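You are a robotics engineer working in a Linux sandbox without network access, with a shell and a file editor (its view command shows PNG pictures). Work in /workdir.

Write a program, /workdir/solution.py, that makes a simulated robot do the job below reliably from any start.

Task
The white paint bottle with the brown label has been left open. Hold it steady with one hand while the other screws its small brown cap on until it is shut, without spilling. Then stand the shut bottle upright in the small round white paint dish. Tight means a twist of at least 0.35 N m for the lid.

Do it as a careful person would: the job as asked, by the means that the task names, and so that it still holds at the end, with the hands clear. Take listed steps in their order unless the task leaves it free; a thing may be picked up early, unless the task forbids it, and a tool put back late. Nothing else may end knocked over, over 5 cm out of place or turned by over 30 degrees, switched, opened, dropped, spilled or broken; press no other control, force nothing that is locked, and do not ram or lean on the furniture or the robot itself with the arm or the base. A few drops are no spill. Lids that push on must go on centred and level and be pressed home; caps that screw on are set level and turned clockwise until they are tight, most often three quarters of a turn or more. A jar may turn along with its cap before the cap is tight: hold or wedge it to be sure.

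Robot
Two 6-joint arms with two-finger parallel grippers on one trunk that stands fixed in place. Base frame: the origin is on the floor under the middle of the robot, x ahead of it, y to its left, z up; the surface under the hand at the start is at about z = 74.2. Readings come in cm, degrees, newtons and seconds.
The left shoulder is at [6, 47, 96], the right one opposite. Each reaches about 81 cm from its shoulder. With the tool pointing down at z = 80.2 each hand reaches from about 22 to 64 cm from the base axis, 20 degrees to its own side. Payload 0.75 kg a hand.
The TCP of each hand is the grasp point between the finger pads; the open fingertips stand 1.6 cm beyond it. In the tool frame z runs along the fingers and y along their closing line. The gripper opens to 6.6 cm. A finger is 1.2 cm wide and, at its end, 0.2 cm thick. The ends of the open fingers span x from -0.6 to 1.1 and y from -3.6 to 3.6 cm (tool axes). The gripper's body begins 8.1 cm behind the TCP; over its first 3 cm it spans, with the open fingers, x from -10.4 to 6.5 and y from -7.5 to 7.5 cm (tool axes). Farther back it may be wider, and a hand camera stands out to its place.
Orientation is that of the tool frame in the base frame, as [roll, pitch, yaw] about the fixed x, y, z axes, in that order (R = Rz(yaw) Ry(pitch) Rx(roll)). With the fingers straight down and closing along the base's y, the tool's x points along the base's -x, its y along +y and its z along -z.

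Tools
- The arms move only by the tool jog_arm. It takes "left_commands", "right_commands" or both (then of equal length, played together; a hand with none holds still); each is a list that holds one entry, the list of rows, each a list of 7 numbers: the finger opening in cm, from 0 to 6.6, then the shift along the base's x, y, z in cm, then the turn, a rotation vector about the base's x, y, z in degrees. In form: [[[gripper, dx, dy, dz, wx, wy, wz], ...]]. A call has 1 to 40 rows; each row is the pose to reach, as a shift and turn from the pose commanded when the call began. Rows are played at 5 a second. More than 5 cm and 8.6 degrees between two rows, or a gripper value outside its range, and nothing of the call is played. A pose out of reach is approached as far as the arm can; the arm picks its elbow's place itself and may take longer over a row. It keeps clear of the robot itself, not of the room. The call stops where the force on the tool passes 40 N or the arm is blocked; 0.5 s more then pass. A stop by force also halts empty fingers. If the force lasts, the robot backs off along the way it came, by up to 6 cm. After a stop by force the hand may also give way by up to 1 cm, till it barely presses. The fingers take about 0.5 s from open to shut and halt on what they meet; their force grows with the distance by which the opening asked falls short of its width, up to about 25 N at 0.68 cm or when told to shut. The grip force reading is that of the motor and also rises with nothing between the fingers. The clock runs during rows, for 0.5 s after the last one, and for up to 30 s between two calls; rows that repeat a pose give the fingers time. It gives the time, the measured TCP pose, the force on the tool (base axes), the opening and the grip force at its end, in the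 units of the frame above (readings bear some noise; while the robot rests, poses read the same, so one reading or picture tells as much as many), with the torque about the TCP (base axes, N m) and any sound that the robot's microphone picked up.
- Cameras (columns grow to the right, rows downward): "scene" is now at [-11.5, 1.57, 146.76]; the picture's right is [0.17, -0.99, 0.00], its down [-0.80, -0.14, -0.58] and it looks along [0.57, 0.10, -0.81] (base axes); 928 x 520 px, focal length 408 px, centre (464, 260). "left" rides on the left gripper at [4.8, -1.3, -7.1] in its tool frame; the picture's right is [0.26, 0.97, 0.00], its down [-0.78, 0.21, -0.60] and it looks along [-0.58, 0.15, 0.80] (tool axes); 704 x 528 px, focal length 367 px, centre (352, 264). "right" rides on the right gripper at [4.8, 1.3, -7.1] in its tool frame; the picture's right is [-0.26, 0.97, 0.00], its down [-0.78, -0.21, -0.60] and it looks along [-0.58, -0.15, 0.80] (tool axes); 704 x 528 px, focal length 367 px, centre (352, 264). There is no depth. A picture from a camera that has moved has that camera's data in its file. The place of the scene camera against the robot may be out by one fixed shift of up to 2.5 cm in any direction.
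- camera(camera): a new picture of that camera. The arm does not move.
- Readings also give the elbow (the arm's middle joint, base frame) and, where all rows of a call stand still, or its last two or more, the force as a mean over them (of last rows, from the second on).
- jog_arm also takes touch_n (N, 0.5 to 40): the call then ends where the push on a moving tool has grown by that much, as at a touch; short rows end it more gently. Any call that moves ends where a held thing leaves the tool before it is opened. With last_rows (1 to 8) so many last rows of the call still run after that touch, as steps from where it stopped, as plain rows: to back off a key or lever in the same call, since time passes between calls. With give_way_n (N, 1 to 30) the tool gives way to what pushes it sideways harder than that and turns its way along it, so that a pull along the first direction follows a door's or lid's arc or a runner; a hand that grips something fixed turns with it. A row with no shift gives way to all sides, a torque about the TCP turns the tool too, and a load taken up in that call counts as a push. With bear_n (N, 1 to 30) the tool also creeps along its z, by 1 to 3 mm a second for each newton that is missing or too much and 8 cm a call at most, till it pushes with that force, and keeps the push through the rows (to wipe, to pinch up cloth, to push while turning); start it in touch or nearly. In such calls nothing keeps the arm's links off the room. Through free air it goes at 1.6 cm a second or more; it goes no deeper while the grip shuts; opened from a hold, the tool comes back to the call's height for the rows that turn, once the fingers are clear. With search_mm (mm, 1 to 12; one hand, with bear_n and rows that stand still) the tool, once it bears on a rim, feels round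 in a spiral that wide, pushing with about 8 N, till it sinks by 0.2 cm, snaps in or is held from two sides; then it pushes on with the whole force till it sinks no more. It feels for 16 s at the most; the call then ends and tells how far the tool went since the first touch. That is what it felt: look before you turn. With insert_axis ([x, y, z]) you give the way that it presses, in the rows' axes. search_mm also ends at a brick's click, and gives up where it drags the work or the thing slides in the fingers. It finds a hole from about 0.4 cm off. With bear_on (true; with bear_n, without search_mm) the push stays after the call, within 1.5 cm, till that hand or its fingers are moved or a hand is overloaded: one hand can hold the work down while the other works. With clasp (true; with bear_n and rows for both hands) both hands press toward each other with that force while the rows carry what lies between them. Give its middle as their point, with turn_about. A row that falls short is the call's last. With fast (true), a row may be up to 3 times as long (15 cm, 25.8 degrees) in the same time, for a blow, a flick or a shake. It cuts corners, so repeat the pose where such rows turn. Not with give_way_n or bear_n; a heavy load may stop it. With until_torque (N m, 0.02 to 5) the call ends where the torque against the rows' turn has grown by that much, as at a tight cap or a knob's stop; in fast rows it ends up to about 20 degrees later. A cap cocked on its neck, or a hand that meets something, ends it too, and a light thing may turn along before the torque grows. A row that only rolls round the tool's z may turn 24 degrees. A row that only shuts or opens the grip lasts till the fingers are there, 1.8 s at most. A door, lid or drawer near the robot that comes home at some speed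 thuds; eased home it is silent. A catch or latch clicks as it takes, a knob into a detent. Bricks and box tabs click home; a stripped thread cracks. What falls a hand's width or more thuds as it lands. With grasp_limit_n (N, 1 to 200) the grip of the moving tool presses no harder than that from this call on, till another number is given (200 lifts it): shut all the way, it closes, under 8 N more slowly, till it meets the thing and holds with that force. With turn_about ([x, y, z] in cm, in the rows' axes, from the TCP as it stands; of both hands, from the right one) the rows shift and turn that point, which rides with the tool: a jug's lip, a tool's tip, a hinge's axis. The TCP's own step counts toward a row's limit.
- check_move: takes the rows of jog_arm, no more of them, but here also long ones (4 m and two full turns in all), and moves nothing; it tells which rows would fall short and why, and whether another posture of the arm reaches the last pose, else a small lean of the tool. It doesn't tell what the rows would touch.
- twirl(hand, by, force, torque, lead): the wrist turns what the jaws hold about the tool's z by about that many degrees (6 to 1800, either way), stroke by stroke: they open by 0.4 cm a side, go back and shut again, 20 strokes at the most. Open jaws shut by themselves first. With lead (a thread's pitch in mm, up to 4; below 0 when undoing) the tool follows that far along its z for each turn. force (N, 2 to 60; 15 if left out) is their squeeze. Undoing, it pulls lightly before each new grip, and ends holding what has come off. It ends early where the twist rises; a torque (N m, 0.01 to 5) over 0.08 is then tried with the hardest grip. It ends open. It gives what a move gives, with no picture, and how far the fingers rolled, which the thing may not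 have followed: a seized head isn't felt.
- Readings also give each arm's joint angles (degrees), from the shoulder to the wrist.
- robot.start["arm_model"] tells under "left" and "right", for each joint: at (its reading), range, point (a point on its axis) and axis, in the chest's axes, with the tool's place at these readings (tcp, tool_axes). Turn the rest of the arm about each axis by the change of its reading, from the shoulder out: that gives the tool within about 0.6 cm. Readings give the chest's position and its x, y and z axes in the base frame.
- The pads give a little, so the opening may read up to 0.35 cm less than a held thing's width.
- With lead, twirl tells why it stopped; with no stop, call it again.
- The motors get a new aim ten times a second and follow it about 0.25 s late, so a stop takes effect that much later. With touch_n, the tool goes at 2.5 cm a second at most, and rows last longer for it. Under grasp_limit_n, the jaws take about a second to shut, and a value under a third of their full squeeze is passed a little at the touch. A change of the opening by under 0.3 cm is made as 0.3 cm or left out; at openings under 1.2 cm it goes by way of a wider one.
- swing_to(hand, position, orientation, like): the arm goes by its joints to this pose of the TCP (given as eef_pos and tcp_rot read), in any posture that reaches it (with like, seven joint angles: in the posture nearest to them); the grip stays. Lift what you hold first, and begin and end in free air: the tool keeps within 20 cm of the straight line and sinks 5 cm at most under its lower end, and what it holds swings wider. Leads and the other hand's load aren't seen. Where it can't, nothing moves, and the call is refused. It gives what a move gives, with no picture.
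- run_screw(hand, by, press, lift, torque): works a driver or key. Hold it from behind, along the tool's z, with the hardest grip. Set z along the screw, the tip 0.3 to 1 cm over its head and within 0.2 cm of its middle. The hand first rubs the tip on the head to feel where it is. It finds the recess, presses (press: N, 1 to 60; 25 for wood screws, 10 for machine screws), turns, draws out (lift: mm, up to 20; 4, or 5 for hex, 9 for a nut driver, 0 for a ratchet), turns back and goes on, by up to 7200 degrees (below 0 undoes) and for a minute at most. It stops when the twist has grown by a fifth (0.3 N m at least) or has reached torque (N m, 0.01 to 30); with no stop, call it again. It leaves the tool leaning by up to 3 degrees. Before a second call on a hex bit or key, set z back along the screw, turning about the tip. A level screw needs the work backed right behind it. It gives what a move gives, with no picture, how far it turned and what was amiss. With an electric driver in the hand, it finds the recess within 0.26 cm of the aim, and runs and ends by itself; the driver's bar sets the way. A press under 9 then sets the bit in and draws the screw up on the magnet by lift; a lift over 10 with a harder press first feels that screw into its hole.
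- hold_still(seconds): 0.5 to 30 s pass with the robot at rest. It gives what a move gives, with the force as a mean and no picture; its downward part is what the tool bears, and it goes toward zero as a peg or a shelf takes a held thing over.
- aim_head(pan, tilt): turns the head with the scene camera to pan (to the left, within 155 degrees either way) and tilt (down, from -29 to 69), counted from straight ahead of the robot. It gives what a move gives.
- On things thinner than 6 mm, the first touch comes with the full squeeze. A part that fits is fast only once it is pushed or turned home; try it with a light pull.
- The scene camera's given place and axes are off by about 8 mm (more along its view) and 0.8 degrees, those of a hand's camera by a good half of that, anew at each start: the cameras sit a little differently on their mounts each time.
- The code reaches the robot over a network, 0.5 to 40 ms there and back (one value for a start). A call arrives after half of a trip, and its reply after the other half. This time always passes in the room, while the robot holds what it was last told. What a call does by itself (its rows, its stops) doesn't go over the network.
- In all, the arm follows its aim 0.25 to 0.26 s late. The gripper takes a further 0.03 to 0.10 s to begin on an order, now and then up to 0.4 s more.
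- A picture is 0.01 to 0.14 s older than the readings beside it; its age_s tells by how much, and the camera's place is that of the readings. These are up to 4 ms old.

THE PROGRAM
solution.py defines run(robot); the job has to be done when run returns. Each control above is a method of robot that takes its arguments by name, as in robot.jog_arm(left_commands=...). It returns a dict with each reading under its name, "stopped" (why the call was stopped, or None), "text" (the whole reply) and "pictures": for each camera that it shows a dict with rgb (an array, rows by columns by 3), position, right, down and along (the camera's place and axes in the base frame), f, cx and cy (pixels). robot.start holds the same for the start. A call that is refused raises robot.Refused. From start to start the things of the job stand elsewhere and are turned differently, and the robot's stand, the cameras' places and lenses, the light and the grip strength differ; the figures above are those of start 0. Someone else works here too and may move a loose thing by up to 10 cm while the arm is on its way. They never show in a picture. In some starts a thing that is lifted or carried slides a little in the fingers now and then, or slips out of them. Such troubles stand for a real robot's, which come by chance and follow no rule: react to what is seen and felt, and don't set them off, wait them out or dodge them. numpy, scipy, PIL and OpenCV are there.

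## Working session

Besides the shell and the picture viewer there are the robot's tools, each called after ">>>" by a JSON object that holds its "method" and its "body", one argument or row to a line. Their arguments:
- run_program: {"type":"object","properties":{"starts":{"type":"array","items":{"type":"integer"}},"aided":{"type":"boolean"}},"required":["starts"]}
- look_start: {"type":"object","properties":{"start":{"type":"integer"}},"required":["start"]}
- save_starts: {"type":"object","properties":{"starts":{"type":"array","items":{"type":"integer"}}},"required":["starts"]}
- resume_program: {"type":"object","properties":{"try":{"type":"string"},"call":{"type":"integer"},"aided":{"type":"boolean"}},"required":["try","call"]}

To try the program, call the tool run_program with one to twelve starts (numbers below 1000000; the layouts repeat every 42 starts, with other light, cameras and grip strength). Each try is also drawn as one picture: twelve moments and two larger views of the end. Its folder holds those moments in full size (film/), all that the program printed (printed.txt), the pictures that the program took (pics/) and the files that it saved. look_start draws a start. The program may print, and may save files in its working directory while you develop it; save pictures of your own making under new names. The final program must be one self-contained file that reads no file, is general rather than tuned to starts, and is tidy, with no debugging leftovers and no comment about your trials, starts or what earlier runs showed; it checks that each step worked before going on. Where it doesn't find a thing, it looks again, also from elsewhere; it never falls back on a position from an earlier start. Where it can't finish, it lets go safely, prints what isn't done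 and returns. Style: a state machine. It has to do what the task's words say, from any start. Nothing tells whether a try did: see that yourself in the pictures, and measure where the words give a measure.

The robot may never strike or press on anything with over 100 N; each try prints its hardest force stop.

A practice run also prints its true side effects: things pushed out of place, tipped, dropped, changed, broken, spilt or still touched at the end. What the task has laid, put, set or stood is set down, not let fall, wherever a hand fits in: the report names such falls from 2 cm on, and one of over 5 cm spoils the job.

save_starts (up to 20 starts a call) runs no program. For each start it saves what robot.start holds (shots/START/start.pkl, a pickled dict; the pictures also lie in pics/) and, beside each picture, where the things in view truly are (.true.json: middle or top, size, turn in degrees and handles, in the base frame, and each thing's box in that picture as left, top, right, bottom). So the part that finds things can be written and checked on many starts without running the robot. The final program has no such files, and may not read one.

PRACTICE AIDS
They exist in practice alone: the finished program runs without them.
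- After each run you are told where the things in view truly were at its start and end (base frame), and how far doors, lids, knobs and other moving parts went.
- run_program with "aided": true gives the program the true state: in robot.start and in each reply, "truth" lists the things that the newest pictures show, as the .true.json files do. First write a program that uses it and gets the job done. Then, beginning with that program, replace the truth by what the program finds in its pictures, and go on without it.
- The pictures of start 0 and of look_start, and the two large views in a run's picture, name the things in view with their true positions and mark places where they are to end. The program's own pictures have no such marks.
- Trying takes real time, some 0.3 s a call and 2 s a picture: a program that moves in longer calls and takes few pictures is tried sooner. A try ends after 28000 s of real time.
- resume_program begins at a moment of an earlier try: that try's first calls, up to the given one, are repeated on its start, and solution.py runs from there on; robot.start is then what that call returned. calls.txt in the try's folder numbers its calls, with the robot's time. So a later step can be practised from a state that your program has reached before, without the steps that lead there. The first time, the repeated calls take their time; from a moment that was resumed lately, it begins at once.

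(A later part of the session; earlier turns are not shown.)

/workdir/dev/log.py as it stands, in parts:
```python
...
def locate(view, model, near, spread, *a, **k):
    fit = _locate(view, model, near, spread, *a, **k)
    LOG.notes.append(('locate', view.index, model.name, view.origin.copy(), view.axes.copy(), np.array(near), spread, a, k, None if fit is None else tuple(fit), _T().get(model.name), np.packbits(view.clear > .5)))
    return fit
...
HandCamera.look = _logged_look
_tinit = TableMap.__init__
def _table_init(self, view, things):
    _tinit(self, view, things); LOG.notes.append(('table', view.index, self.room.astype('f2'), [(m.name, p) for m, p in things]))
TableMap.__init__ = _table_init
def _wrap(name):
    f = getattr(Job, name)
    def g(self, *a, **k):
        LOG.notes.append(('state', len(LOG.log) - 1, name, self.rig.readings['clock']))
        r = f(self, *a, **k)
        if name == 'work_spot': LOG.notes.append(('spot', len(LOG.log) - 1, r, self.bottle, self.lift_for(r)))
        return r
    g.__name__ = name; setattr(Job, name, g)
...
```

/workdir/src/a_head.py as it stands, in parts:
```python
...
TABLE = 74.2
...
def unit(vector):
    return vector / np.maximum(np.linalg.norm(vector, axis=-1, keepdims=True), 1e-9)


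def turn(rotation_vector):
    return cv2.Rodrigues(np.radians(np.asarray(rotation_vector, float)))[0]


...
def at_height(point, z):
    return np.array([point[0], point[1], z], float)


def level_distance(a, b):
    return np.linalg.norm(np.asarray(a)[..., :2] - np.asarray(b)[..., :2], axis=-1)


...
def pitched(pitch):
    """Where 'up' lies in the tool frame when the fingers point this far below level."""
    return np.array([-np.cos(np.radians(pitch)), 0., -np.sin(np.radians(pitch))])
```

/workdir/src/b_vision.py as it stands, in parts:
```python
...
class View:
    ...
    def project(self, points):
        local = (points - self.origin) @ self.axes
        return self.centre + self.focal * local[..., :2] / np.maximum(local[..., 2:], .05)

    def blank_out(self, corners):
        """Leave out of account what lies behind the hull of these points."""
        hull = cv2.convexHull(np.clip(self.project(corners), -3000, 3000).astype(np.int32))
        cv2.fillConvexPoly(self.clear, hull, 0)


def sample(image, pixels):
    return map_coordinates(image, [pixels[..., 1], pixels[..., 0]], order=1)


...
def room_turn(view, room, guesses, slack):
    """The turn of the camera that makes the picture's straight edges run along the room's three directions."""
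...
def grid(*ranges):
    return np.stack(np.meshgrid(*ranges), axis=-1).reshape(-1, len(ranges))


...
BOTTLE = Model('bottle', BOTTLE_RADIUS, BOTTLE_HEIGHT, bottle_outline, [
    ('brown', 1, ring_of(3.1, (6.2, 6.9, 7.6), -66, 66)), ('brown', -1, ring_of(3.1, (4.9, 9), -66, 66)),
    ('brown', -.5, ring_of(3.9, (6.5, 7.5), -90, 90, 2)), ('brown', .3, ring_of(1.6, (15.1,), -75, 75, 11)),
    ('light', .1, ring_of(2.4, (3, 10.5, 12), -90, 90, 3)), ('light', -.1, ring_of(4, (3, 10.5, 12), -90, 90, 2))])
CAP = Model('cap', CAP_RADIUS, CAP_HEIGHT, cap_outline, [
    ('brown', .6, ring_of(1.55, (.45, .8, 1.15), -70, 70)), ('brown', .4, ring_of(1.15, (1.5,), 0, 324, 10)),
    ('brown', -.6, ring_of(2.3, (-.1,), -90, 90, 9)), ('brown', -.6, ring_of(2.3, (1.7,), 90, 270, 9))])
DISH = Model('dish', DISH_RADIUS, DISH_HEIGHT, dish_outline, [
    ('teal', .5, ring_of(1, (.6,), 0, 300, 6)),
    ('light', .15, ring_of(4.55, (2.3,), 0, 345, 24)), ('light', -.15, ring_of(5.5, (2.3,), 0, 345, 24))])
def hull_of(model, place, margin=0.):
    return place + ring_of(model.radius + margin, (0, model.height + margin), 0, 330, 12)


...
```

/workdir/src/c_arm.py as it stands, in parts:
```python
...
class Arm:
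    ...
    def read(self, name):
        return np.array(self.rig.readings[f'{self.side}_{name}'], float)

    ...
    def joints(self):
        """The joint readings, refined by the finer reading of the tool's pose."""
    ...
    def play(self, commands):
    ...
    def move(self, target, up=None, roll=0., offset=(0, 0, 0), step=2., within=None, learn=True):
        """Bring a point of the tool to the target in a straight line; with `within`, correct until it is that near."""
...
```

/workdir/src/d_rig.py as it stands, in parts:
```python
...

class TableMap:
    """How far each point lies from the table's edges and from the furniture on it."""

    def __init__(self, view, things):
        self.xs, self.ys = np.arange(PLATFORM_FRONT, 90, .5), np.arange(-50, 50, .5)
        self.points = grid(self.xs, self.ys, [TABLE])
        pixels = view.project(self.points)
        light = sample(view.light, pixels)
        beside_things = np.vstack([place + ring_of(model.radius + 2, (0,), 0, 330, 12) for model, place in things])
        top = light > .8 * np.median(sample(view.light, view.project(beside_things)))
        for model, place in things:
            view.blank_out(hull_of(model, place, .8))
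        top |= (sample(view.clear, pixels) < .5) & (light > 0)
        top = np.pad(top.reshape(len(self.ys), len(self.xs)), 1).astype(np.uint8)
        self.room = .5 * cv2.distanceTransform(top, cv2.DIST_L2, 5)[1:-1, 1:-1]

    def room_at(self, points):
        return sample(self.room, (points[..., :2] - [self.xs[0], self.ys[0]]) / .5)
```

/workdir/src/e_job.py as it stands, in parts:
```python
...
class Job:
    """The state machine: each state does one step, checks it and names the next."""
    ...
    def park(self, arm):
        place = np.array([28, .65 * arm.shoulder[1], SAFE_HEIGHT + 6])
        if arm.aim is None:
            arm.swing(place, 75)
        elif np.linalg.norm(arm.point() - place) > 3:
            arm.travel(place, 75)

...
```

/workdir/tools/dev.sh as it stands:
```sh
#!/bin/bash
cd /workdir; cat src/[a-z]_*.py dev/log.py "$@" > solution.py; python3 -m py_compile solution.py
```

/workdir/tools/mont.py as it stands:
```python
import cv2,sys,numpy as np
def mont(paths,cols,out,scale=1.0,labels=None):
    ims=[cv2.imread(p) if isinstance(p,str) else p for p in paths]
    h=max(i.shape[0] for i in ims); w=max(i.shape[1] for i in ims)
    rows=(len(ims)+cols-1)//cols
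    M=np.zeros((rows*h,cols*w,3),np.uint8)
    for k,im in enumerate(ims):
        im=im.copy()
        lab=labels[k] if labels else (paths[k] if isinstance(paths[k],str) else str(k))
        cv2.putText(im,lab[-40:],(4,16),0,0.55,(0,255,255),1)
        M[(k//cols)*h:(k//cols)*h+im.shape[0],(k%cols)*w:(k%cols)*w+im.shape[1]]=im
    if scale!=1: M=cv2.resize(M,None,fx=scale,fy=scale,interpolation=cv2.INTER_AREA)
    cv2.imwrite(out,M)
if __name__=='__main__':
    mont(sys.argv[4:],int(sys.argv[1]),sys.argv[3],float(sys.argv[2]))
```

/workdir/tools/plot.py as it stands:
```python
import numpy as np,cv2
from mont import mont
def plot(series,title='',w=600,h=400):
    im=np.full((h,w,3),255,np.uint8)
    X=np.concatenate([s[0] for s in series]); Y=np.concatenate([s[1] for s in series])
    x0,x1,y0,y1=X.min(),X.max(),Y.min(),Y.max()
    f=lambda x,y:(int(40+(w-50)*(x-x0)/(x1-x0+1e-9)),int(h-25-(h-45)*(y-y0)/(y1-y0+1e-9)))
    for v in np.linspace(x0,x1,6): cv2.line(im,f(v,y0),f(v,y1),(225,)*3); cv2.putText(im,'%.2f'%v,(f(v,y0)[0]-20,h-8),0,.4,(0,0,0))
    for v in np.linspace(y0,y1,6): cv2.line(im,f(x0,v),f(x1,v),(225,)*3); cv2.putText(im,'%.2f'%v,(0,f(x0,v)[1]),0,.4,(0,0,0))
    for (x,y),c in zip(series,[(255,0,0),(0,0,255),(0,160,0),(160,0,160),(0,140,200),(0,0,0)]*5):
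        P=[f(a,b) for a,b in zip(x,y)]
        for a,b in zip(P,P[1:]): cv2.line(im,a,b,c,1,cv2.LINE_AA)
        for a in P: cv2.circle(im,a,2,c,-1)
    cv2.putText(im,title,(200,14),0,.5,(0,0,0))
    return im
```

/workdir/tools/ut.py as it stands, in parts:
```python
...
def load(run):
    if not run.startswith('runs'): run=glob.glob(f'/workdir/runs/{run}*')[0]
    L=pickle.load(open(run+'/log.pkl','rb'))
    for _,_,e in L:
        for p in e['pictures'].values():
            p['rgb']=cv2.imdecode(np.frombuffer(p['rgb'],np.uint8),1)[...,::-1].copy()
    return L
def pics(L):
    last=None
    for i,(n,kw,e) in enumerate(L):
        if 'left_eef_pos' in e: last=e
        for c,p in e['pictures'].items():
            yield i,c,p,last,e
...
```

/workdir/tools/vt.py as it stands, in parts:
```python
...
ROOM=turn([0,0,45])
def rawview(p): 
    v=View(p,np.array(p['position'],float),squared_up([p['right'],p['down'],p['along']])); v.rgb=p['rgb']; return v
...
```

View /workdir/view/a.png

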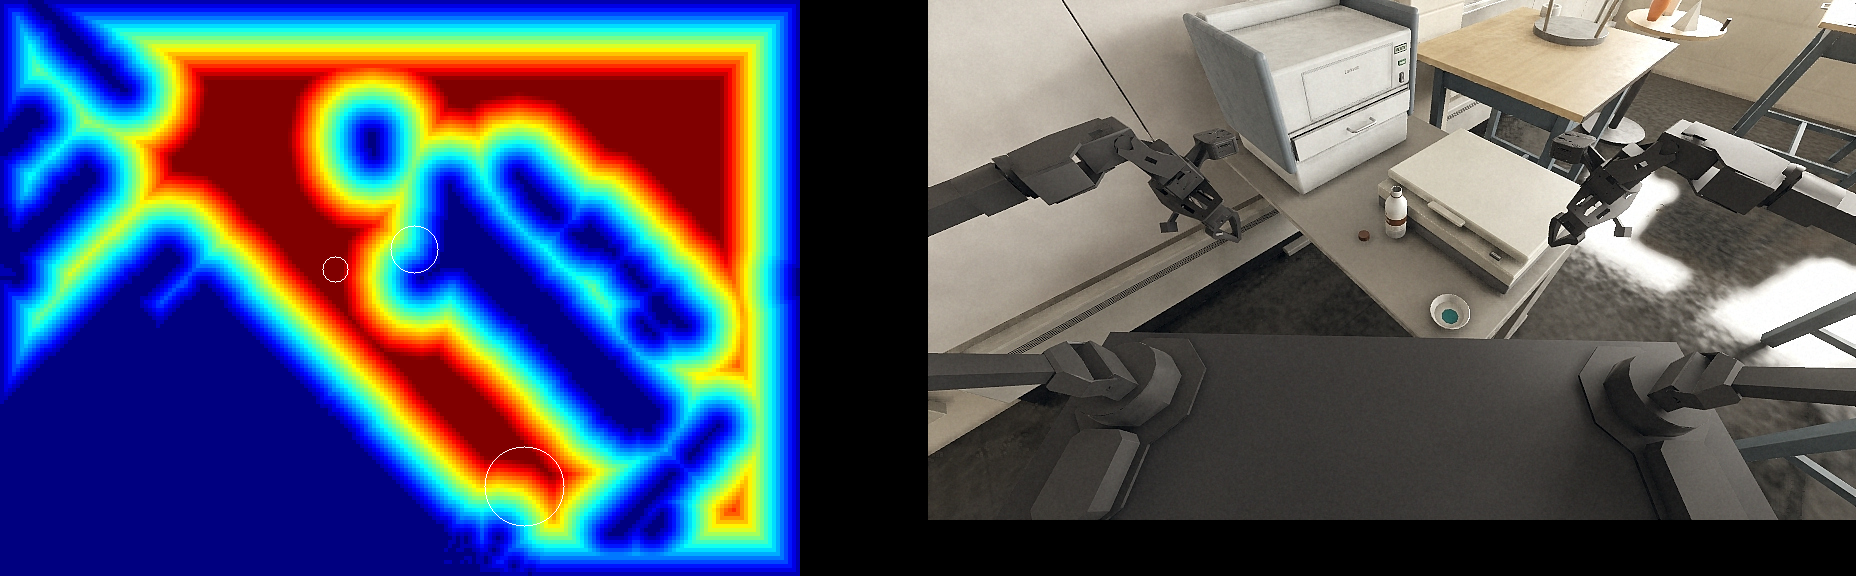

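```bash
cd /workdir && cat tools/top.py; ls shots/1 shots/1/pics; python3 -c "
import json;print(json.load(open('shots/1/pics/000_scene.true.json')))" | cut -c1-1500
```

```text
import pickle,json,sys,cv2,numpy as np
sys.path.insert(0,'tools')
from mont import mont
def top(p,z=74.2,x0=10,x1=95,y0=-50,y1=45,s=7):
    xs=x1-np.arange(int((x1-x0)*s))/s; ys=y1-np.arange(int((y1-y0)*s))/s
    X,Y=np.meshgrid(xs,ys,indexing='ij')
    P=np.stack([X,Y,np.full_like(X,z)],-1)-p['position']
    d=P@p['along']
    u=p['cx']+p['f']*(P@p['right'])/d; v=p['cy']+p['f']*(P@p['down'])/d
    im=cv2.remap(p['rgb'][...,::-1].copy(),u.astype('f4'),v.astype('f4'),cv2.INTER_CUBIC)
    f=lambda x,y:(int((y1-y)*s),int((x1-x)*s))
    for x in range(x0,x1,10): cv2.line(im,f(x,y0),f(x,y1),(0,90,0),1); cv2.putText(im,str(x),f(x,y1-1),0,.4,(0,255,0))
    for y in range(y0,y1,10): cv2.line(im,f(x0,y),f(x1,y),(0,90,0),1); cv2.putText(im,str(y),f(x0+1,y),0,.4,(0,255,0))
    cv2.circle(im,f(6,-47),int(56*s),(0,0,255),1); cv2.circle(im,f(6,47),int(60*s),(255,0,0),1);cv2.circle(im,f(6,47),int(77*s),(255,0,0),1)
    return im,f
if __name__=='__main__':
    ims=[]
    for s in sys.argv[1:]:
        d=pickle.load(open(f'shots/{s}/start.pkl','rb'))
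        im,f=top(d['pictures']['scene'])
        for t in json.load(open(f'shots/{s}/pics/000_scene.true.json'))['things']:
            if 'size' in t: cv2.circle(im,f(*t['centre'][:2]),int(t['size'][0]/2*7),(255,0,255),1)
        ims.append(im)
    mont(ims,3,'view/a.png',1.0,sys.argv[1:])
shots/1:
pics
start.pkl

shots/1/pics:
000_left.json
000_left.png
000_left.true.json
000_right.json
000_right.png
000_right.true.json
000_scene.json
000_scene.png
000_scene.true.json
{'time_s': 0.0, 'things': [{'name': 'sepia wash bottle', 'centre': [44.3, -7.2, 82.6], 'size': [6.2, 6.2, 16.8], 'yaw': 82.0, 'tilt': 0, 'foot_top_z': [74.2, 91.0], 'box': [511, 182, 544, 244]}, {'name': 'paint dish', 'centre': [30.1, -13.9, 75.4], 'size': [10.0, 9.8, 2.3], 'yaw': 178.0, 'tilt': 0, 'foot_top_z': [74.2, 76.5], 'box': [529, 263, 574, 302]}, {'name': 'flatbed scanner scan button', 'centre': [40.4, -26.3, 83.5], 'handles': [[40.4, -26.3, 83.7]], 'moves': 'slides', 'axis': [0.0, 0.0, -1.0], 'now': -0.0, 'shut_open': [0.0, 0.2], 'box': [607, 226, 623, 238]}, {'name': 'lid', 'centre': [54.4, 9.2, 75.0], 'size': [3.4, 3.4, 1.6], 'yaw': -45.0, 'tilt': 0, 'foot_top_z': [74.2, 75.8], 'box': [458, 191, 471, 204]}, {'name': 'scanner lid', 'centre': [67.8, -28.2, 85.0], 'handles': [[53.7, -14.1, 85.2]], 'moves': 'turns', 'axis': [0.71, 0.71, 0.0], 'pivot': [81.0, -41.4, 84.2], 'now': -0.0, 'shut_open': [0.0, 80.0], 'box': [498, 77, 747, 244]}]}
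```

```bash
cd /workdir && cat > tools/w1.py <<'EOF'
from vt import *
import json
np.set_printoptions(precision=1,suppress=True,linewidth=200)
def layout(s):
    T={}
    for c in ('scene','left','right'):
        for t in json.load(open(f'/workdir/shots/{s}/pics/000_{c}.true.json'))['things']: T[t['name']]=np.array(t['centre'])
    return T
LS,RS=np.array([6,47,96.]),np.array([6,-47,96.])
if __name__=='__main__':
  for s in range(42):
    T=layout(s); b,d=T['sepia wash bottle'],T['paint dish']; c=T.get('lid'); k=T.get('scanner lid')
    st=lambda p:(p@ROOM)[:2]*[1,-1]
    P=[(b,3.1),(d,5)]+([(c,1.7)] if c is not None else [])
    lo=np.min([st(p)-r for p,r in P],0); hi=np.max([st(p)+r for p,r in P],0)
    spots=grid(np.arange(20,70,.5),np.arange(-35,25,.5),[TABLE])
    S=(spots@ROOM)[:,:2]*[1,-1]
    inside=np.minimum(S-lo,hi-S).min(1)-3.1
    fl,fr=level_distance(spots,LS),level_distance(spots,RS)
    ahead=unit((spots-LS)*[1,1,0]); fp=spots[:,0]-11*ahead[:,0]-7.5*np.abs(ahead[:,1])-18
    m=np.array([55.5-fr,71.5-fl,fl-50,fp-.5,level_distance(spots,d)-9.1,inside+1])
    w=m.min(0).argmax()
    print(s,'b',st(b),'d',st(d),'c',None if c is None else st(c),'scanner',None if k is None else st(k),'best',spots[w,:2],m[:,w],'n',(m.min(0)>0).sum())
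EOF
cd tools; python3 w1.py
```

```text
0 b [39.5 28.6] d [11.5 27.4] c [50. 32.] scanner [33.  67.9] best [37. -4.] [ 2.5 11.8  9.7  6.4  2.8  2.6] n 149
1 b [26.2 36.4] d [11.5 31.1] c [45. 32.] scanner [28.  67.9] best [40.5 -7.5] [ 3.1  7.  14.5  9.8  3.1  3.5] n 226
2 b [32.6 35.3] d [14.4 36.1] c [40. 32.] scanner [23.1 67.9] best [41.5 -6.5] [ 1.6  7.3 14.2 10.7  1.4  1.6] n 82
3 b [26.9 27.2] d [ 7.4 33.9] c [45. 32.] scanner [28.  67.9] best [37. -7.] [ 4.9  9.2 12.3  6.5  5.   4.9] n 435
4 b [30.4 37.3] d [ 6.7 28.5] c [40. 32.] scanner [23.1 67.9] best [38.  -8.5] [ 5.4  7.4 14.1  7.5  5.7  5.5] n 601
5 b [38.7 35.8] d [11.6 23.1] c [30. 27.] scanner [13.  62.9] best [38.  -7.5] [ 4.7  8.3 13.2  7.5  4.4  4.6] n 621
6 b [42.6 32.7] d [16.4 27. ] c None scanner None best [40.5 -5. ] [ 1.1  9.1 12.4  9.7  1.   1.5] n 38
7 b [40.  40.7] d [ 9.7 30.1] c [45. 32.] scanner [28.  67.9] best [ 41. -10.] [ 4.6  4.6 16.9 10.4  4.5  5.7] n 477
8 b [36.4 35.7] d [19.  43.6] c None scanner None best [43.  -7.5] [ 1.4  5.6 15.9 12.1  0.9  1. ] n 24
9 b [41.1 36.3] d [ 9.6 42.3] c [50. 37.] scanner None best [ 43.5 -10.5] [ 3.2  2.9 18.6 12.7  5.2  2.9] n 205
10 b [44.5 24.9] d [22.7 32.9] c [50. 32.] scanner None best [31.5 -2.5] [ 4.2 15.8  5.7  1.3  0.   0.2] n 2
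11 b [26.8 26.5] d [12.  34.5] c [40. 32.] scanner [23.1 67.9] best [37.  -4.5] [ 2.9 11.4 10.1  6.4  3.   3.8] n 293
12 b [41.4 33.8] d [25.5 24.9] c [50.1 32. ] scanner None best [41.  -7.5] [ 2.7  6.7 14.8 10.2  0.5  0.5] n 14
13 b [39.6 24.6] d [16.9 32.9] c [45. 32.] scanner [28.  67.9] best [34.5 -1. ] [ 1.4 15.7  5.8  3.9  1.2  1.5] n 72
14 b [27.9 34.6] d [13.1 38.5] c [40. 32.] scanner None best [42. -8.] [ 2.4  5.8 15.7 11.2  2.3  3. ] n 168
15 b [32.2 39.2] d [17.9 26.1] c [45. 32.] scanner [28.  67.9] best [ 42.5 -10. ] [ 3.5  3.8 17.7 11.8  3.   3.1] n 265
16 b [55.1 35.7] d [20.1 27.3] c [45. 32.] scanner None best [43.  -7.5] [ 1.4  5.6 15.9 12.1  0.7  1. ] n 30
17 b [37.  25.2] d [19.5 30.5] c [40. 32.] scanner [23.1 67.9] best [34.5  1. ] [-0.3 17.4  4.1  3.8 -0.3 -0.6] n 0
18 b [24.8 24.5] d [10.  36.2] c [45. 32.] scanner [28.  67.9] best [35. -5.] [ 4.5 12.   9.5  4.6  4.6  4.7] n 521
19 b [53.9 37.2] d [25.2 41. ] c [45. 37.] scanner None best [39.5 -9.5] [ 5.2  5.8 15.7  8.9 -1.6 -1.5] n 0
20 b [ 9.5 38.8] d [ 8.9 25.6] c [45. 32.] scanner [28.  67.9] best [39.  -9.5] [ 5.5  6.1 15.4  8.5  5.7  5.5] n 750
21 b [37.4 40.2] d [23.9 32.7] c [40. 32.] scanner [23.1 67.9] best [ 48.  -10.5] [-0.1  0.3 21.2 17.  -0.  -0.1] n 0
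22 b [32.9 31.3] d [ 7.8 30.2] c [50. 32.] scanner None best [36.  -6.5] [ 5.1 10.2 11.3  5.6  3.9  2.8] n 209
23 b [45.9 40.4] d [25.7 30.2] c [45. 32.] scanner [28.  67.9] best [ 46. -11.] [ 1.7  1.  20.5 15.1  1.1  1.1] n 30
24 b [44.1 40. ] d [23.8 32.3] c [45. 32.] scanner [28.  67.9] best [ 47.5 -10.5] [ 0.2  0.6 20.9 16.5 -0.1  0. ] n 0
25 b [14.8 40.1] d [ 0.6 35.3] c [40. 32.] scanner [23.1 67.9] best [ 41.5 -10. ] [ 4.2  4.3 17.2 10.8 12.6  4.1] n 482
26 b [43.6 39.9] d [17.4 33.7] c [40. 32.] scanner None best [ 46. -10.] [ 1.   1.9 19.6 15.   0.9  1.3] n 25
27 b [37.2 39.2] d [23.1 30.6] c [50. 32.] scanner [33.  67.9] best [46.5 -9.5] [ 0.3  2.  19.5 15.5  0.4  0.6] n 13
28 b [21.7 41.5] d [ 9.5 39.4] c [40. 32.] scanner [23.1 67.9] best [ 41.5 -10. ] [ 4.2  4.3 17.2 10.8  4.   4.1] n 293
29 b [10.5 45.9] d [ 5.1 32.1] c [40. 37.] scanner [23.  72.9] best [ 39. -10.] [ 5.9  5.6 15.9  8.5  6.5  5.4] n 558
30 b [55.6 37.6] d [20.8 30.4] c [45. 32.] scanner None best [45.5 -8.5] [ 0.3  3.4 18.1 14.5  0.4  0.4] n 3
31 b [44.5 25. ] d [12.3 34.6] c [50. 32.] scanner None best [35.  -3.5] [ 3.2 13.3  8.2  4.5  3.3  3.3] n 345
32 b [28.6 28.4] d [13.4 24.4] c [45. 32.] scanner [28.  67.9] best [37.5 -4. ] [ 2.2 11.6  9.9  6.8  2.3  2.2] n 150
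33 b [43. 31.] d [13.8 25.4] c None scanner None best [38. -4.] [ 1.9 11.3 10.2  7.3  2.   2.3] n 124
34 b [41.2 23.6] d [28.6 26.8] c [50. 32.] scanner [33.  67.9] best [41. -6.] [ 1.6  8.  13.5 10.2 -1.6 -1.6] n 0
35 b [17.6 45. ] d [11.3 32. ] c [50. 37.] scanner None best [ 42.5 -10. ] [ 3.5  3.8 17.7 11.8  3.7  8.1] n 323
36 b [52.7 38.8] d [26.6 30.5] c [45. 37.] scanner None best [ 45. -11.] [ 2.4  1.6 19.9 14.1  0.3  0.2] n 4
37 b [32.9 31.7] d [12.9 27.1] c None scanner None best [38.  -4.5] [ 2.3 10.9 10.6  7.3  2.1  2.7] n 140
38 b [35.4 35.9] d [10.  37.7] c [45. 32.] scanner None best [41.5 -9.5] [ 3.9  4.8 16.7 10.8  3.7  3.7] n 249
39 b [36.1 40.8] d [ 9.7 27.6] c [45. 32.] scanner [28.  67.9] best [ 40.5 -10. ] [ 4.9  4.9 16.6  9.9  5.3  6.1] n 617
40 b [30.2 40. ] d [17.6 36.6] c [50. 32.] scanner [33.  67.9] best [ 47. -10.] [ 0.3  1.3 20.2 16.   0.2  0.6] n 4
41 b [24.2 36.2] d [ 7.8 42.6] c None scanner [28.  72.8] best [ 41.5 -12. ] [ 5.6  2.6 18.9 10.9  4.8  2.6] n 214
```

```bash
cd /workdir && cat > tools/w2.py <<'EOF'
from vt import *
from w1 import layout
from plot import plot
np.set_printoptions(precision=1,suppress=True,linewidth=200)
ims=[];ser=[]
for s in range(46):
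    T=layout(s); b,d=T['sepia wash bottle'],T['paint dish']; c=T.get('lid')
    p=pickle.load(open(f'/workdir/shots/{s}/start.pkl','rb'))['pictures']['scene']
    v=rawview(p); v.axes=turn(room_turn(v,ROOM,[np.zeros(3)],1.))@v.axes
    f=locate(v,DISH,at_height(d,TABLE),6,0)
    if f is None: print(s,'no dish'); continue
    v.origin=v.origin+at_height(d,TABLE)-f.place
    ss,ts=np.arange(-15,70,.25),np.arange(5,60,.25)
    P=grid(ss,-ts,[TABLE])@ROOM.T
    px=v.project(P); L=sample(v.light,px).reshape(len(ts),len(ss))
    rgb=np.stack([sample(p['rgb'][...,k],px) for k in (2,1,0)],-1).reshape(len(ts),len(ss),3)
    ims.append(np.ascontiguousarray(rgb[::-1,::-1]))
mont(ims[:24],5,'/workdir/view/a.png',1.)
EOF
cd tools; python3 w2.py
```

```text
(no output)
```

View /workdir/view/a.png

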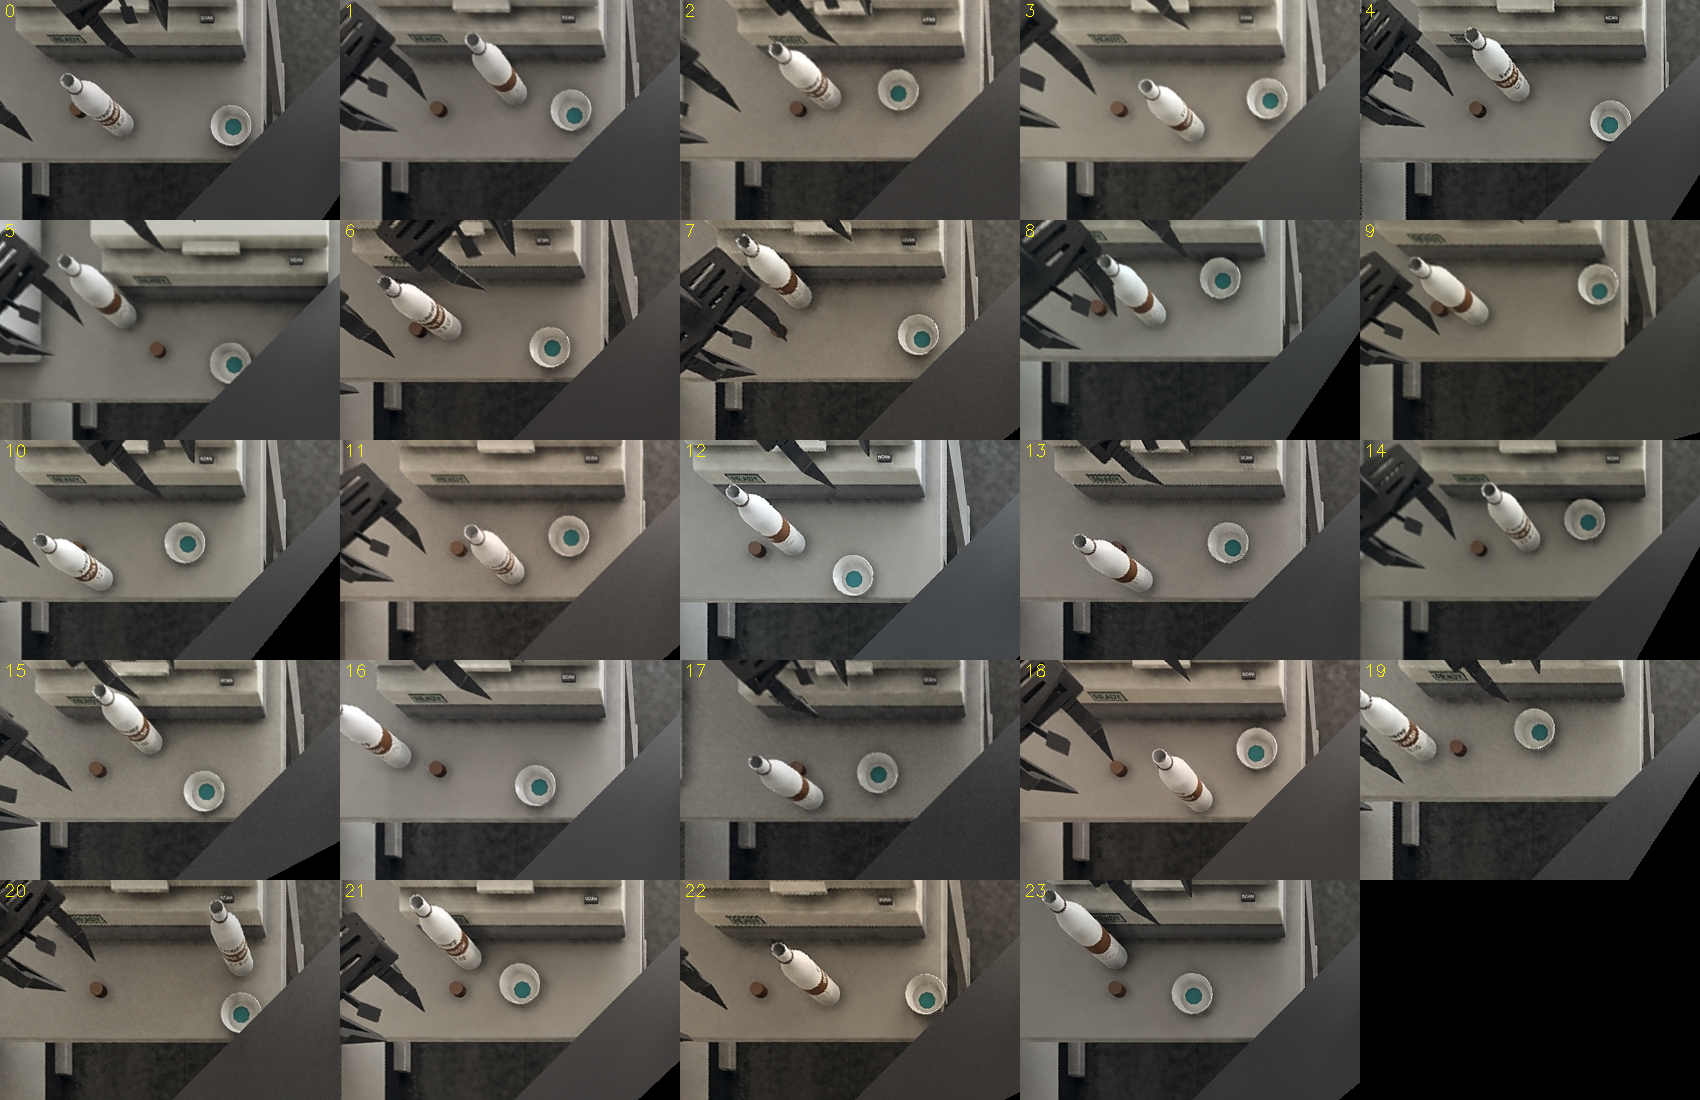

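```bash
cd /workdir && python3 - <<'EOF'
s=open('src/d_rig.py').read()
i=s.index('class TableMap')
s=s[:i]+'''class FreeTable:
    """The rectangle of plain table top round the things, square to the room."""

    def __init__(self, view, room, things):
        self.room = room
        marks = np.arange(-100, 100, .5)
        pixels = view.project(grid(marks, marks, [TABLE]) @ room.T)
        for model, place in things:
            view.blank_out(hull_of(model, place, 1))
        light = np.ma.array(sample(view.light, pixels), mask=sample(view.clear, pixels) < .5).reshape(len(marks), -1)
        places = np.array([place for _, place in things]) @ room
        self.low, self.high = places.min(axis=0)[:2] - 3, places.max(axis=0)[:2] + 3
        among = [(marks >= low) & (marks <= high) for low, high in zip(self.low, self.high)]
        top = np.ma.median(light[among[1]][:, among[0]])
        for axis, profile in enumerate((np.ma.median(light[among[1]], axis=0), np.ma.median(light[:, among[0]], axis=1))):
            other = marks[np.abs(profile.filled(top) / top - 1) > .13]
            self.low[axis] = other[other < places[:, axis].min()].max(initial=self.low[axis] - 25)
            self.high[axis] = other[other > places[:, axis].max()].min(initial=self.high[axis] + 25)

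    def room_at(self, points):
        """How far inside the rectangle the points lie."""
        local = (points @ self.room)[..., :2]
        return np.minimum(local - self.low, self.high - local).min(axis=-1)
'''
open('src/d_rig.py','w').write(s)
EOF
cat > tools/w3.py <<'EOF'
from vt import *
from w1 import layout,LS,RS
np.set_printoptions(precision=1,suppress=True,linewidth=200)
for s in range(42):
    T=layout(s); b,d=T['sepia wash bottle'],T['paint dish']; c=T.get('lid')
    p=pickle.load(open(f'/workdir/shots/{s}/start.pkl','rb'))['pictures']['scene']
    v=rawview(p); v.axes=turn(room_turn(v,ROOM,[np.zeros(3)],1.))@v.axes
    f=locate(v,DISH,at_height(d,TABLE),6,0)
    v.origin=v.origin+at_height(d,TABLE)-f.place
    b,d=at_height(b,TABLE),at_height(d,TABLE)
    t=FreeTable(v,ROOM,[(DISH,d),(BOTTLE,b)]+([] if c is None else [(CAP,at_height(c,TABLE))]))
    spots=grid(np.arange(20,70,.5),np.arange(-35,25,.5),[TABLE])
    fl,fr=level_distance(spots,LS),level_distance(spots,RS)
    ahead=unit((spots-LS)*[1,1,0]); fp=spots[:,0]-11*ahead[:,0]-7.5*np.abs(ahead[:,1])-18
    m=np.array([55.5-fr,71.5-fl,fl-50,fp-.5,level_distance(spots,d)-9.1,t.room_at(spots)-3.1])
    w=m.min(0).argmax()
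    print(s,'s',t.low[0],t.high[0],'t',-t.high[1],-t.low[1],'d',d[:2],'best',spots[w,:2],m[:,w],'n',(m.min(0)>0).sum())
EOF
cd tools; python3 w3.py
```

```text
0 s 4.5 69.5 t 19.0 42.5 d [ 27.5 -11.2] best [40.5 -9. ] [ 4.2  5.7 15.8  9.8  4.1  4.4] n 534
1 s 3.0 67.0 t 19.5 43.0 d [ 30.1 -13.9] best [42.  -9.5] [ 3.5  4.5 17.  11.3  3.6  3.5] n 456
2 s -1.5 68.02224381515859 t 19.5 43.0 d [ 35.7 -15.3] best [34. -3.] [ 3.3 14.2  7.3  3.6  3.3  3.6] n 345
3 s 5.5 72.5 t 19.5 42.5 d [ 29.2 -18.7] best [35.5 -6. ] [ 5.  10.8 10.7  5.1  5.1  6.7] n 650
4 s -2.0 66.0 t 19.0 42.5 d [ 24.9 -15.4] best [38.5 -9. ] [ 5.5  6.8 14.7  8.   5.9  5.8] n 737
5 s 4.0 66.7494516090228 t 14.0 38.0 d [24.5 -8.1] best [37.5 -6. ] [ 3.8  9.8 11.7  6.9  4.1  4.1] n 481
6 s 5.0 64.5 t 19.5 42.5 d [30.7 -7.5] best [42.5 -9. ] [ 2.8  4.7 16.8 11.7  2.8  3. ] n 325
7 s 3.5 52.0 t 19.0 42.5 d [ 28.1 -14.4] best [40.5 -9. ] [ 4.2  5.7 15.8  9.8  4.4  4.4] n 560
8 s 8.5 48.0 t 24.5 48.5 d [ 44.3 -17.4] best [ 34. -10.] [ 9.1  8.  13.5  3.9  3.6  3.5] n 446
9 s 4.5 51.5 t 24.5 47.5 d [ 36.7 -23.1] best [38.  -8.5] [ 5.4  7.4 14.1  7.5  5.6  5.3] n 631
10 s 4.5 77.99244942988892 t 19.5 42.5 d [39.3 -7.2] best [ 32.5 -16.5] [15.1  2.7 18.8  2.8  2.4  3.7] n 219
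11 s 0.0 64.5 t 19.5 42.5 d [ 32.9 -15.9] best [34.5 -3.5] [ 3.5 13.5  8.   4.1  3.4  4.3] n 428
12 s 4.5 78.06316010800757 t 19.0 42.5 d [35.6  0.4] best [ 34.5 -13.5] [11.5  4.6 16.9  4.5  4.8  5.5] n 565
13 s 2.5 72.97199128346443 t 19.5 42.0 d [ 35.2 -11.3] best [33.5 -0.5] [ 1.5 16.6  4.9  3.   1.8  1.4] n 124
14 s -1.5 62.5 t 19.5 42.5 d [ 36.5 -18. ] best [34.5 -4.5] [ 4.3 12.6  8.9  4.1  4.5  5. ] n 487
15 s -0.5 66.0 t 19.0 42.0 d [31.1 -5.8] best [42.5 -9. ] [ 2.8  4.7 16.8 11.7  2.7  2.5] n 367
16 s 1.0 76.0 t 19.0 43.0 d [33.5 -5.1] best [ 32. -17.] [15.8  2.4 19.1  2.4  2.9  5.3] n 334
17 s 2.5 68.02224381515859 t 19.5 42.0 d [35.4 -7.8] best [ 31.5 -18. ] [16.9  1.7 19.8  2.   1.8  3.9] n 108
18 s 1.0 70.5 t 19.5 42.5 d [ 32.7 -18.5] best [35. -5.] [ 4.5 12.   9.5  4.6  4.6  5.7] n 552
19 s 4.5 65.0 t 24.5 48.5 d [ 46.8 -11.2] best [ 34. -14.] [12.2  4.4 17.1  4.1  4.   6.3] n 492
20 s 1.5 72.97199128346443 t 19.0 42.5 d [ 24.4 -11.8] best [38.5 -9. ] [ 5.5  6.8 14.7  8.   5.3  5.8] n 748
21 s 1.0 56.0 t 22.5 43.0 d [40.  -6.2] best [ 33. -16.] [14.4  3.  18.5  3.3  2.9  5.3] n 252
22 s 3.0 62.0 t 19.5 42.5 d [ 26.9 -15.8] best [39.5 -9. ] [ 4.8  6.2 15.3  8.9  5.2  5.1] n 651
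23 s 5.0 73.5 t 19.0 43.0 d [39.5 -3.2] best [ 33.5 -15. ] [13.3  3.7 17.8  3.7  4.1  5. ] n 392
24 s 5.5 72.97199128346443 t 19.5 43.0 d [39.7 -6. ] best [ 33. -16.] [14.4  3.  18.5  3.3  2.9  3.4] n 262
25 s 0.5 68.02224381515859 t 19.5 43.5 d [ 25.4 -24.5] best [37.  -9.5] [ 6.8  7.1 14.4  6.6  9.9  7.5] n 903
26 s 17.0 59.5 t 19.0 43.0 d [ 36.1 -11.5] best [33. -1.] [ 2.2 16.4  5.1  2.6  1.8  1.9] n 104
27 s 9.5 77.99244942988892 t 19.5 42.5 d [38.  -5.3] best [ 36. -16.] [12.4  1.7 19.8  6.   1.8  1.5] n 115
28 s -2.0 63.5 t 19.5 43.0 d [ 34.6 -21.1] best [36.5 -7. ] [ 5.2  9.5 12.   6.1  5.1  8.2] n 664
29 s -2.0 41.0 t 24.0 48.0 d [ 26.3 -19.1] best [38.  -9.5] [ 6.2  6.6 14.9  7.6  6.   6.5] n 656
30 s 4.0 74.0 t 19.5 43.0 d [36.2 -6.8] best [ 31.5 -17.5] [16.5  2.1 19.4  2.   2.6  2.8] n 163
31 s 4.5 77.99244942988892 t 19.5 42.5 d [ 33.2 -15.8] best [34. -3.] [ 3.3 14.2  7.3  3.6  3.7  3.6] n 415
32 s 3.0 61.5 t 19.0 42.5 d [26.7 -7.8] best [40.  -9.5] [ 4.9  5.6 15.9  9.4  4.3  4.4] n 612
33 s 9.5 70.99209229614209 t 19.5 42.0 d [27.7 -8.2] best [40.5 -9. ] [ 4.2  5.7 15.8  9.8  3.7  3.9] n 452
34 s 5.0 77.5 t 19.5 43.0 d [39.2  1.3] best [ 35.5 -12.5] [10.1  5.1 16.4  5.4  5.2  6. ] n 652
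35 s 7.0 50.0 t 24.0 47.5 d [ 30.6 -14.6] best [ 42.5 -10. ] [ 3.5  3.8 17.7 11.8  3.7  7.3] n 374
36 s -0.5 73.0 t 24.0 48.0 d [40.4 -2.8] best [ 34.  -14.5] [12.6  3.9 17.6  4.1  4.2  7.2] n 452
37 s 9.5 60.88046532517446 t 20.0 42.5 d [ 28.3 -10. ] best [41. -9.] [ 3.8  5.5 16.  10.3  3.6  4. ] n 438
38 s 2.0 63.0 t 19.5 43.0 d [ 33.7 -19.6] best [36. -6.] [ 4.7 10.6 10.9  5.6  4.7  7.1] n 603
39 s 2.0 68.0 t 19.0 42.5 d [ 26.4 -12.7] best [39.5 -9. ] [ 4.8  6.2 15.3  8.9  4.5  5.1] n 623
40 s 8.5 55.5 t 19.5 43.5 d [ 38.3 -13.4] best [33.5 -2.5] [ 3.2 14.9  6.6  3.1  2.8  2.9] n 211
41 s 2.5 52.18305191657993 t 24.5 48.0 d [ 35.6 -24.6] best [38.  -9.5] [ 6.2  6.6 14.9  7.6  6.2  6. ] n 686
```

```bash
cd /workdir/tools && python3 - <<'EOF'
from vt import *
for r in ('010_start7','011_start7','012_start7','013_start1'):
    L=load(r)
    print(r,[(i,c,[round(x) for x in last[c+'_eef_pos']]) for i,c,p,last,e in pics(L) if c!='scene'])
L=load('016_start1')
P={i:p for i,c,p,last,e in pics(L)}
L2=load('011_start7'); Q=[p for i,c,p,last,e in pics(L2) if c=='right']
L2=load('012_start7'); Q2=[p for i,c,p,last,e in pics(L2) if c=='right']
g=lambda p:(255*(p['rgb'][...,::-1]/255.)**.7).astype(np.uint8)
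mont([g(P[46]),g(P[47]),g(P[62]),g(P[63]),g(Q[-1]),g(Q2[-1])],3,'/workdir/view/a.png',.9)
EOF
```

```text
010_start7 [(5, 'left', [40, -5, 85]), (13, 'left', [40, -5, 85]), (18, 'left', [40, -5, 85]), (24, 'right', [40, -5, 92]), (25, 'left', [40, -5, 85])]
011_start7 [(0, 'right', [31, -16, 105]), (0, 'left', [28, 9, 105])]
012_start7 [(0, 'right', [31, -16, 105]), (0, 'left', [28, 9, 105])]
013_start1 [(0, 'right', [34, -24, 108]), (0, 'left', [34, 9, 101]), (1, 'left', [34, 9, 101]), (2, 'right', [34, -24, 108]), (5, 'left', [49, 13, 97]), (10, 'left', [51, 12, 81]), (15, 'left', [53, 10, 77]), (20, 'left', [54, 9, 76]), (22, 'left', [54, 10, 76]), (28, 'left', [44, -7, 97]), (34, 'right', [36, -16, 93]), (43, 'left', [44, -7, 95]), (44, 'right', [36, -16, 94]), (51, 'left', [44, -7, 94]), (52, 'right', [36, -16, 94]), (57, 'left', [44, -7, 92]), (58, 'right', [36, -16, 94]), (68, 'left', [44, -7, 93]), (69, 'right', [36, -16, 94]), (74, 'left', [44, -7, 93]), (75, 'right', [36, -16, 94]), (85, 'left', [44, -7, 93]), (86, 'right', [36, -16, 94]), (91, 'left', [44, -7, 93]), (92, 'right', [36, -16, 94]), (96, 'left', [44, -7, 93]), (97, 'right', [36, -16, 94]), (102, 'left', [44, -7, 93]), (103, 'right', [36, -16, 94]), (109, 'left', [44, -7, 93]), (110, 'right', [36, -16, 94]), (115, 'left', [44, -7, 93]), (116, 'right', [36, -16, 94]), (126, 'left', [44, -7, 93]), (127, 'right', [36, -16, 94]), (132, 'left', [44, -7, 92]), (133, 'right', [36, -16, 94])]
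```

View /workdir/view/a.png

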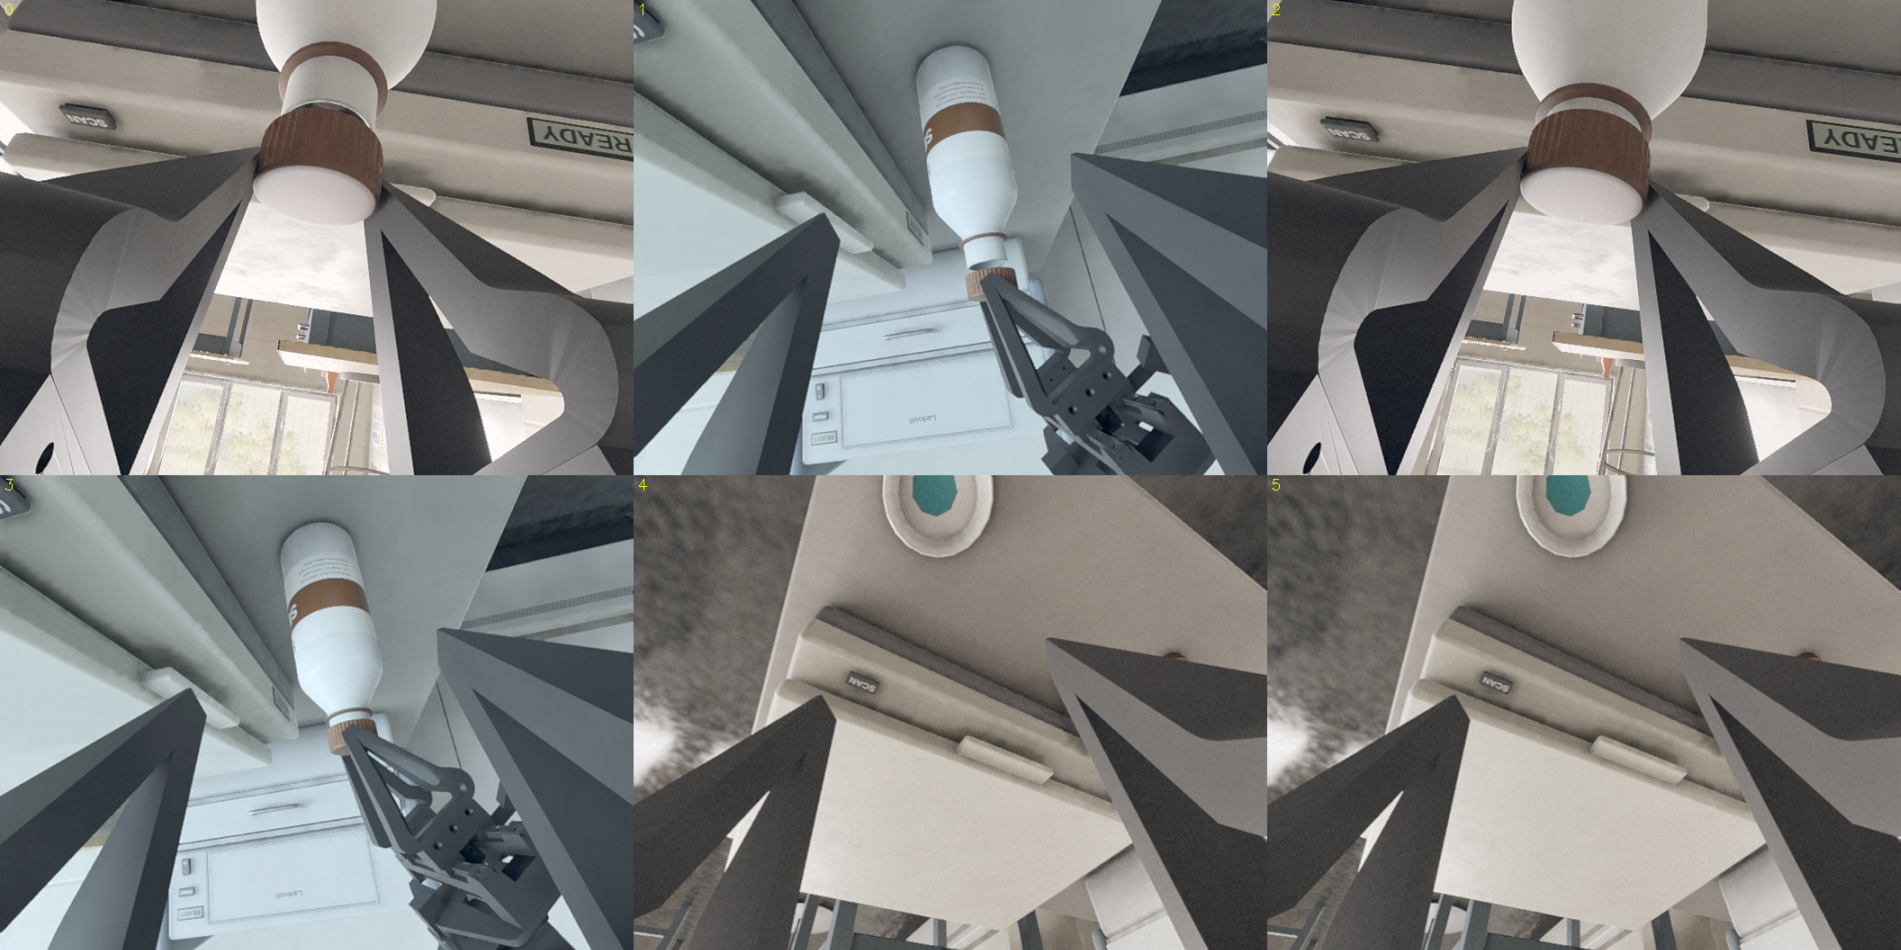

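```bash
cd /workdir && cat > dev/e9.py <<'EOF'

def _run(robot):
    job = Job(robot); L = job.left
    job.park(job.right); job.park(L)
    L.move(np.array([42, -5, 101.]), pitched(50))
    L.move(np.array([42, -5, 100.]), pitched(50))
    e = np.eye(6)
    for j, dither in ((4, 0), (4, .4), (3, 0), (3, .4)):
        base = L.aim.copy(); q0 = L.joints(); out = []
        for a in (.15, .3, .45, .6, .75, .9, .75, .6, .45, .3, .15, 0):
            c = base + a * e[j]
            L.play([c + dither * e[1], c - dither * e[1], c])
            out.append(L.joints() - q0)
        print('joint', j, 'dither', dither); print(np.array(out).T)
EOF
sed -i 's/TableMap.__init__ = _table_init//; s/_tinit = TableMap.__init__//' dev/log.py && python3 - <<'EOF'
s=open('/workdir/dev/log.py').read()
i=s.index('def _table_init'); j=s.index('def _wrap')
open('/workdir/dev/log.py','w').write(s[:i]+s[j:])
EOF
tools/dev.sh dev/e9.py
```

```text
(no output)
```

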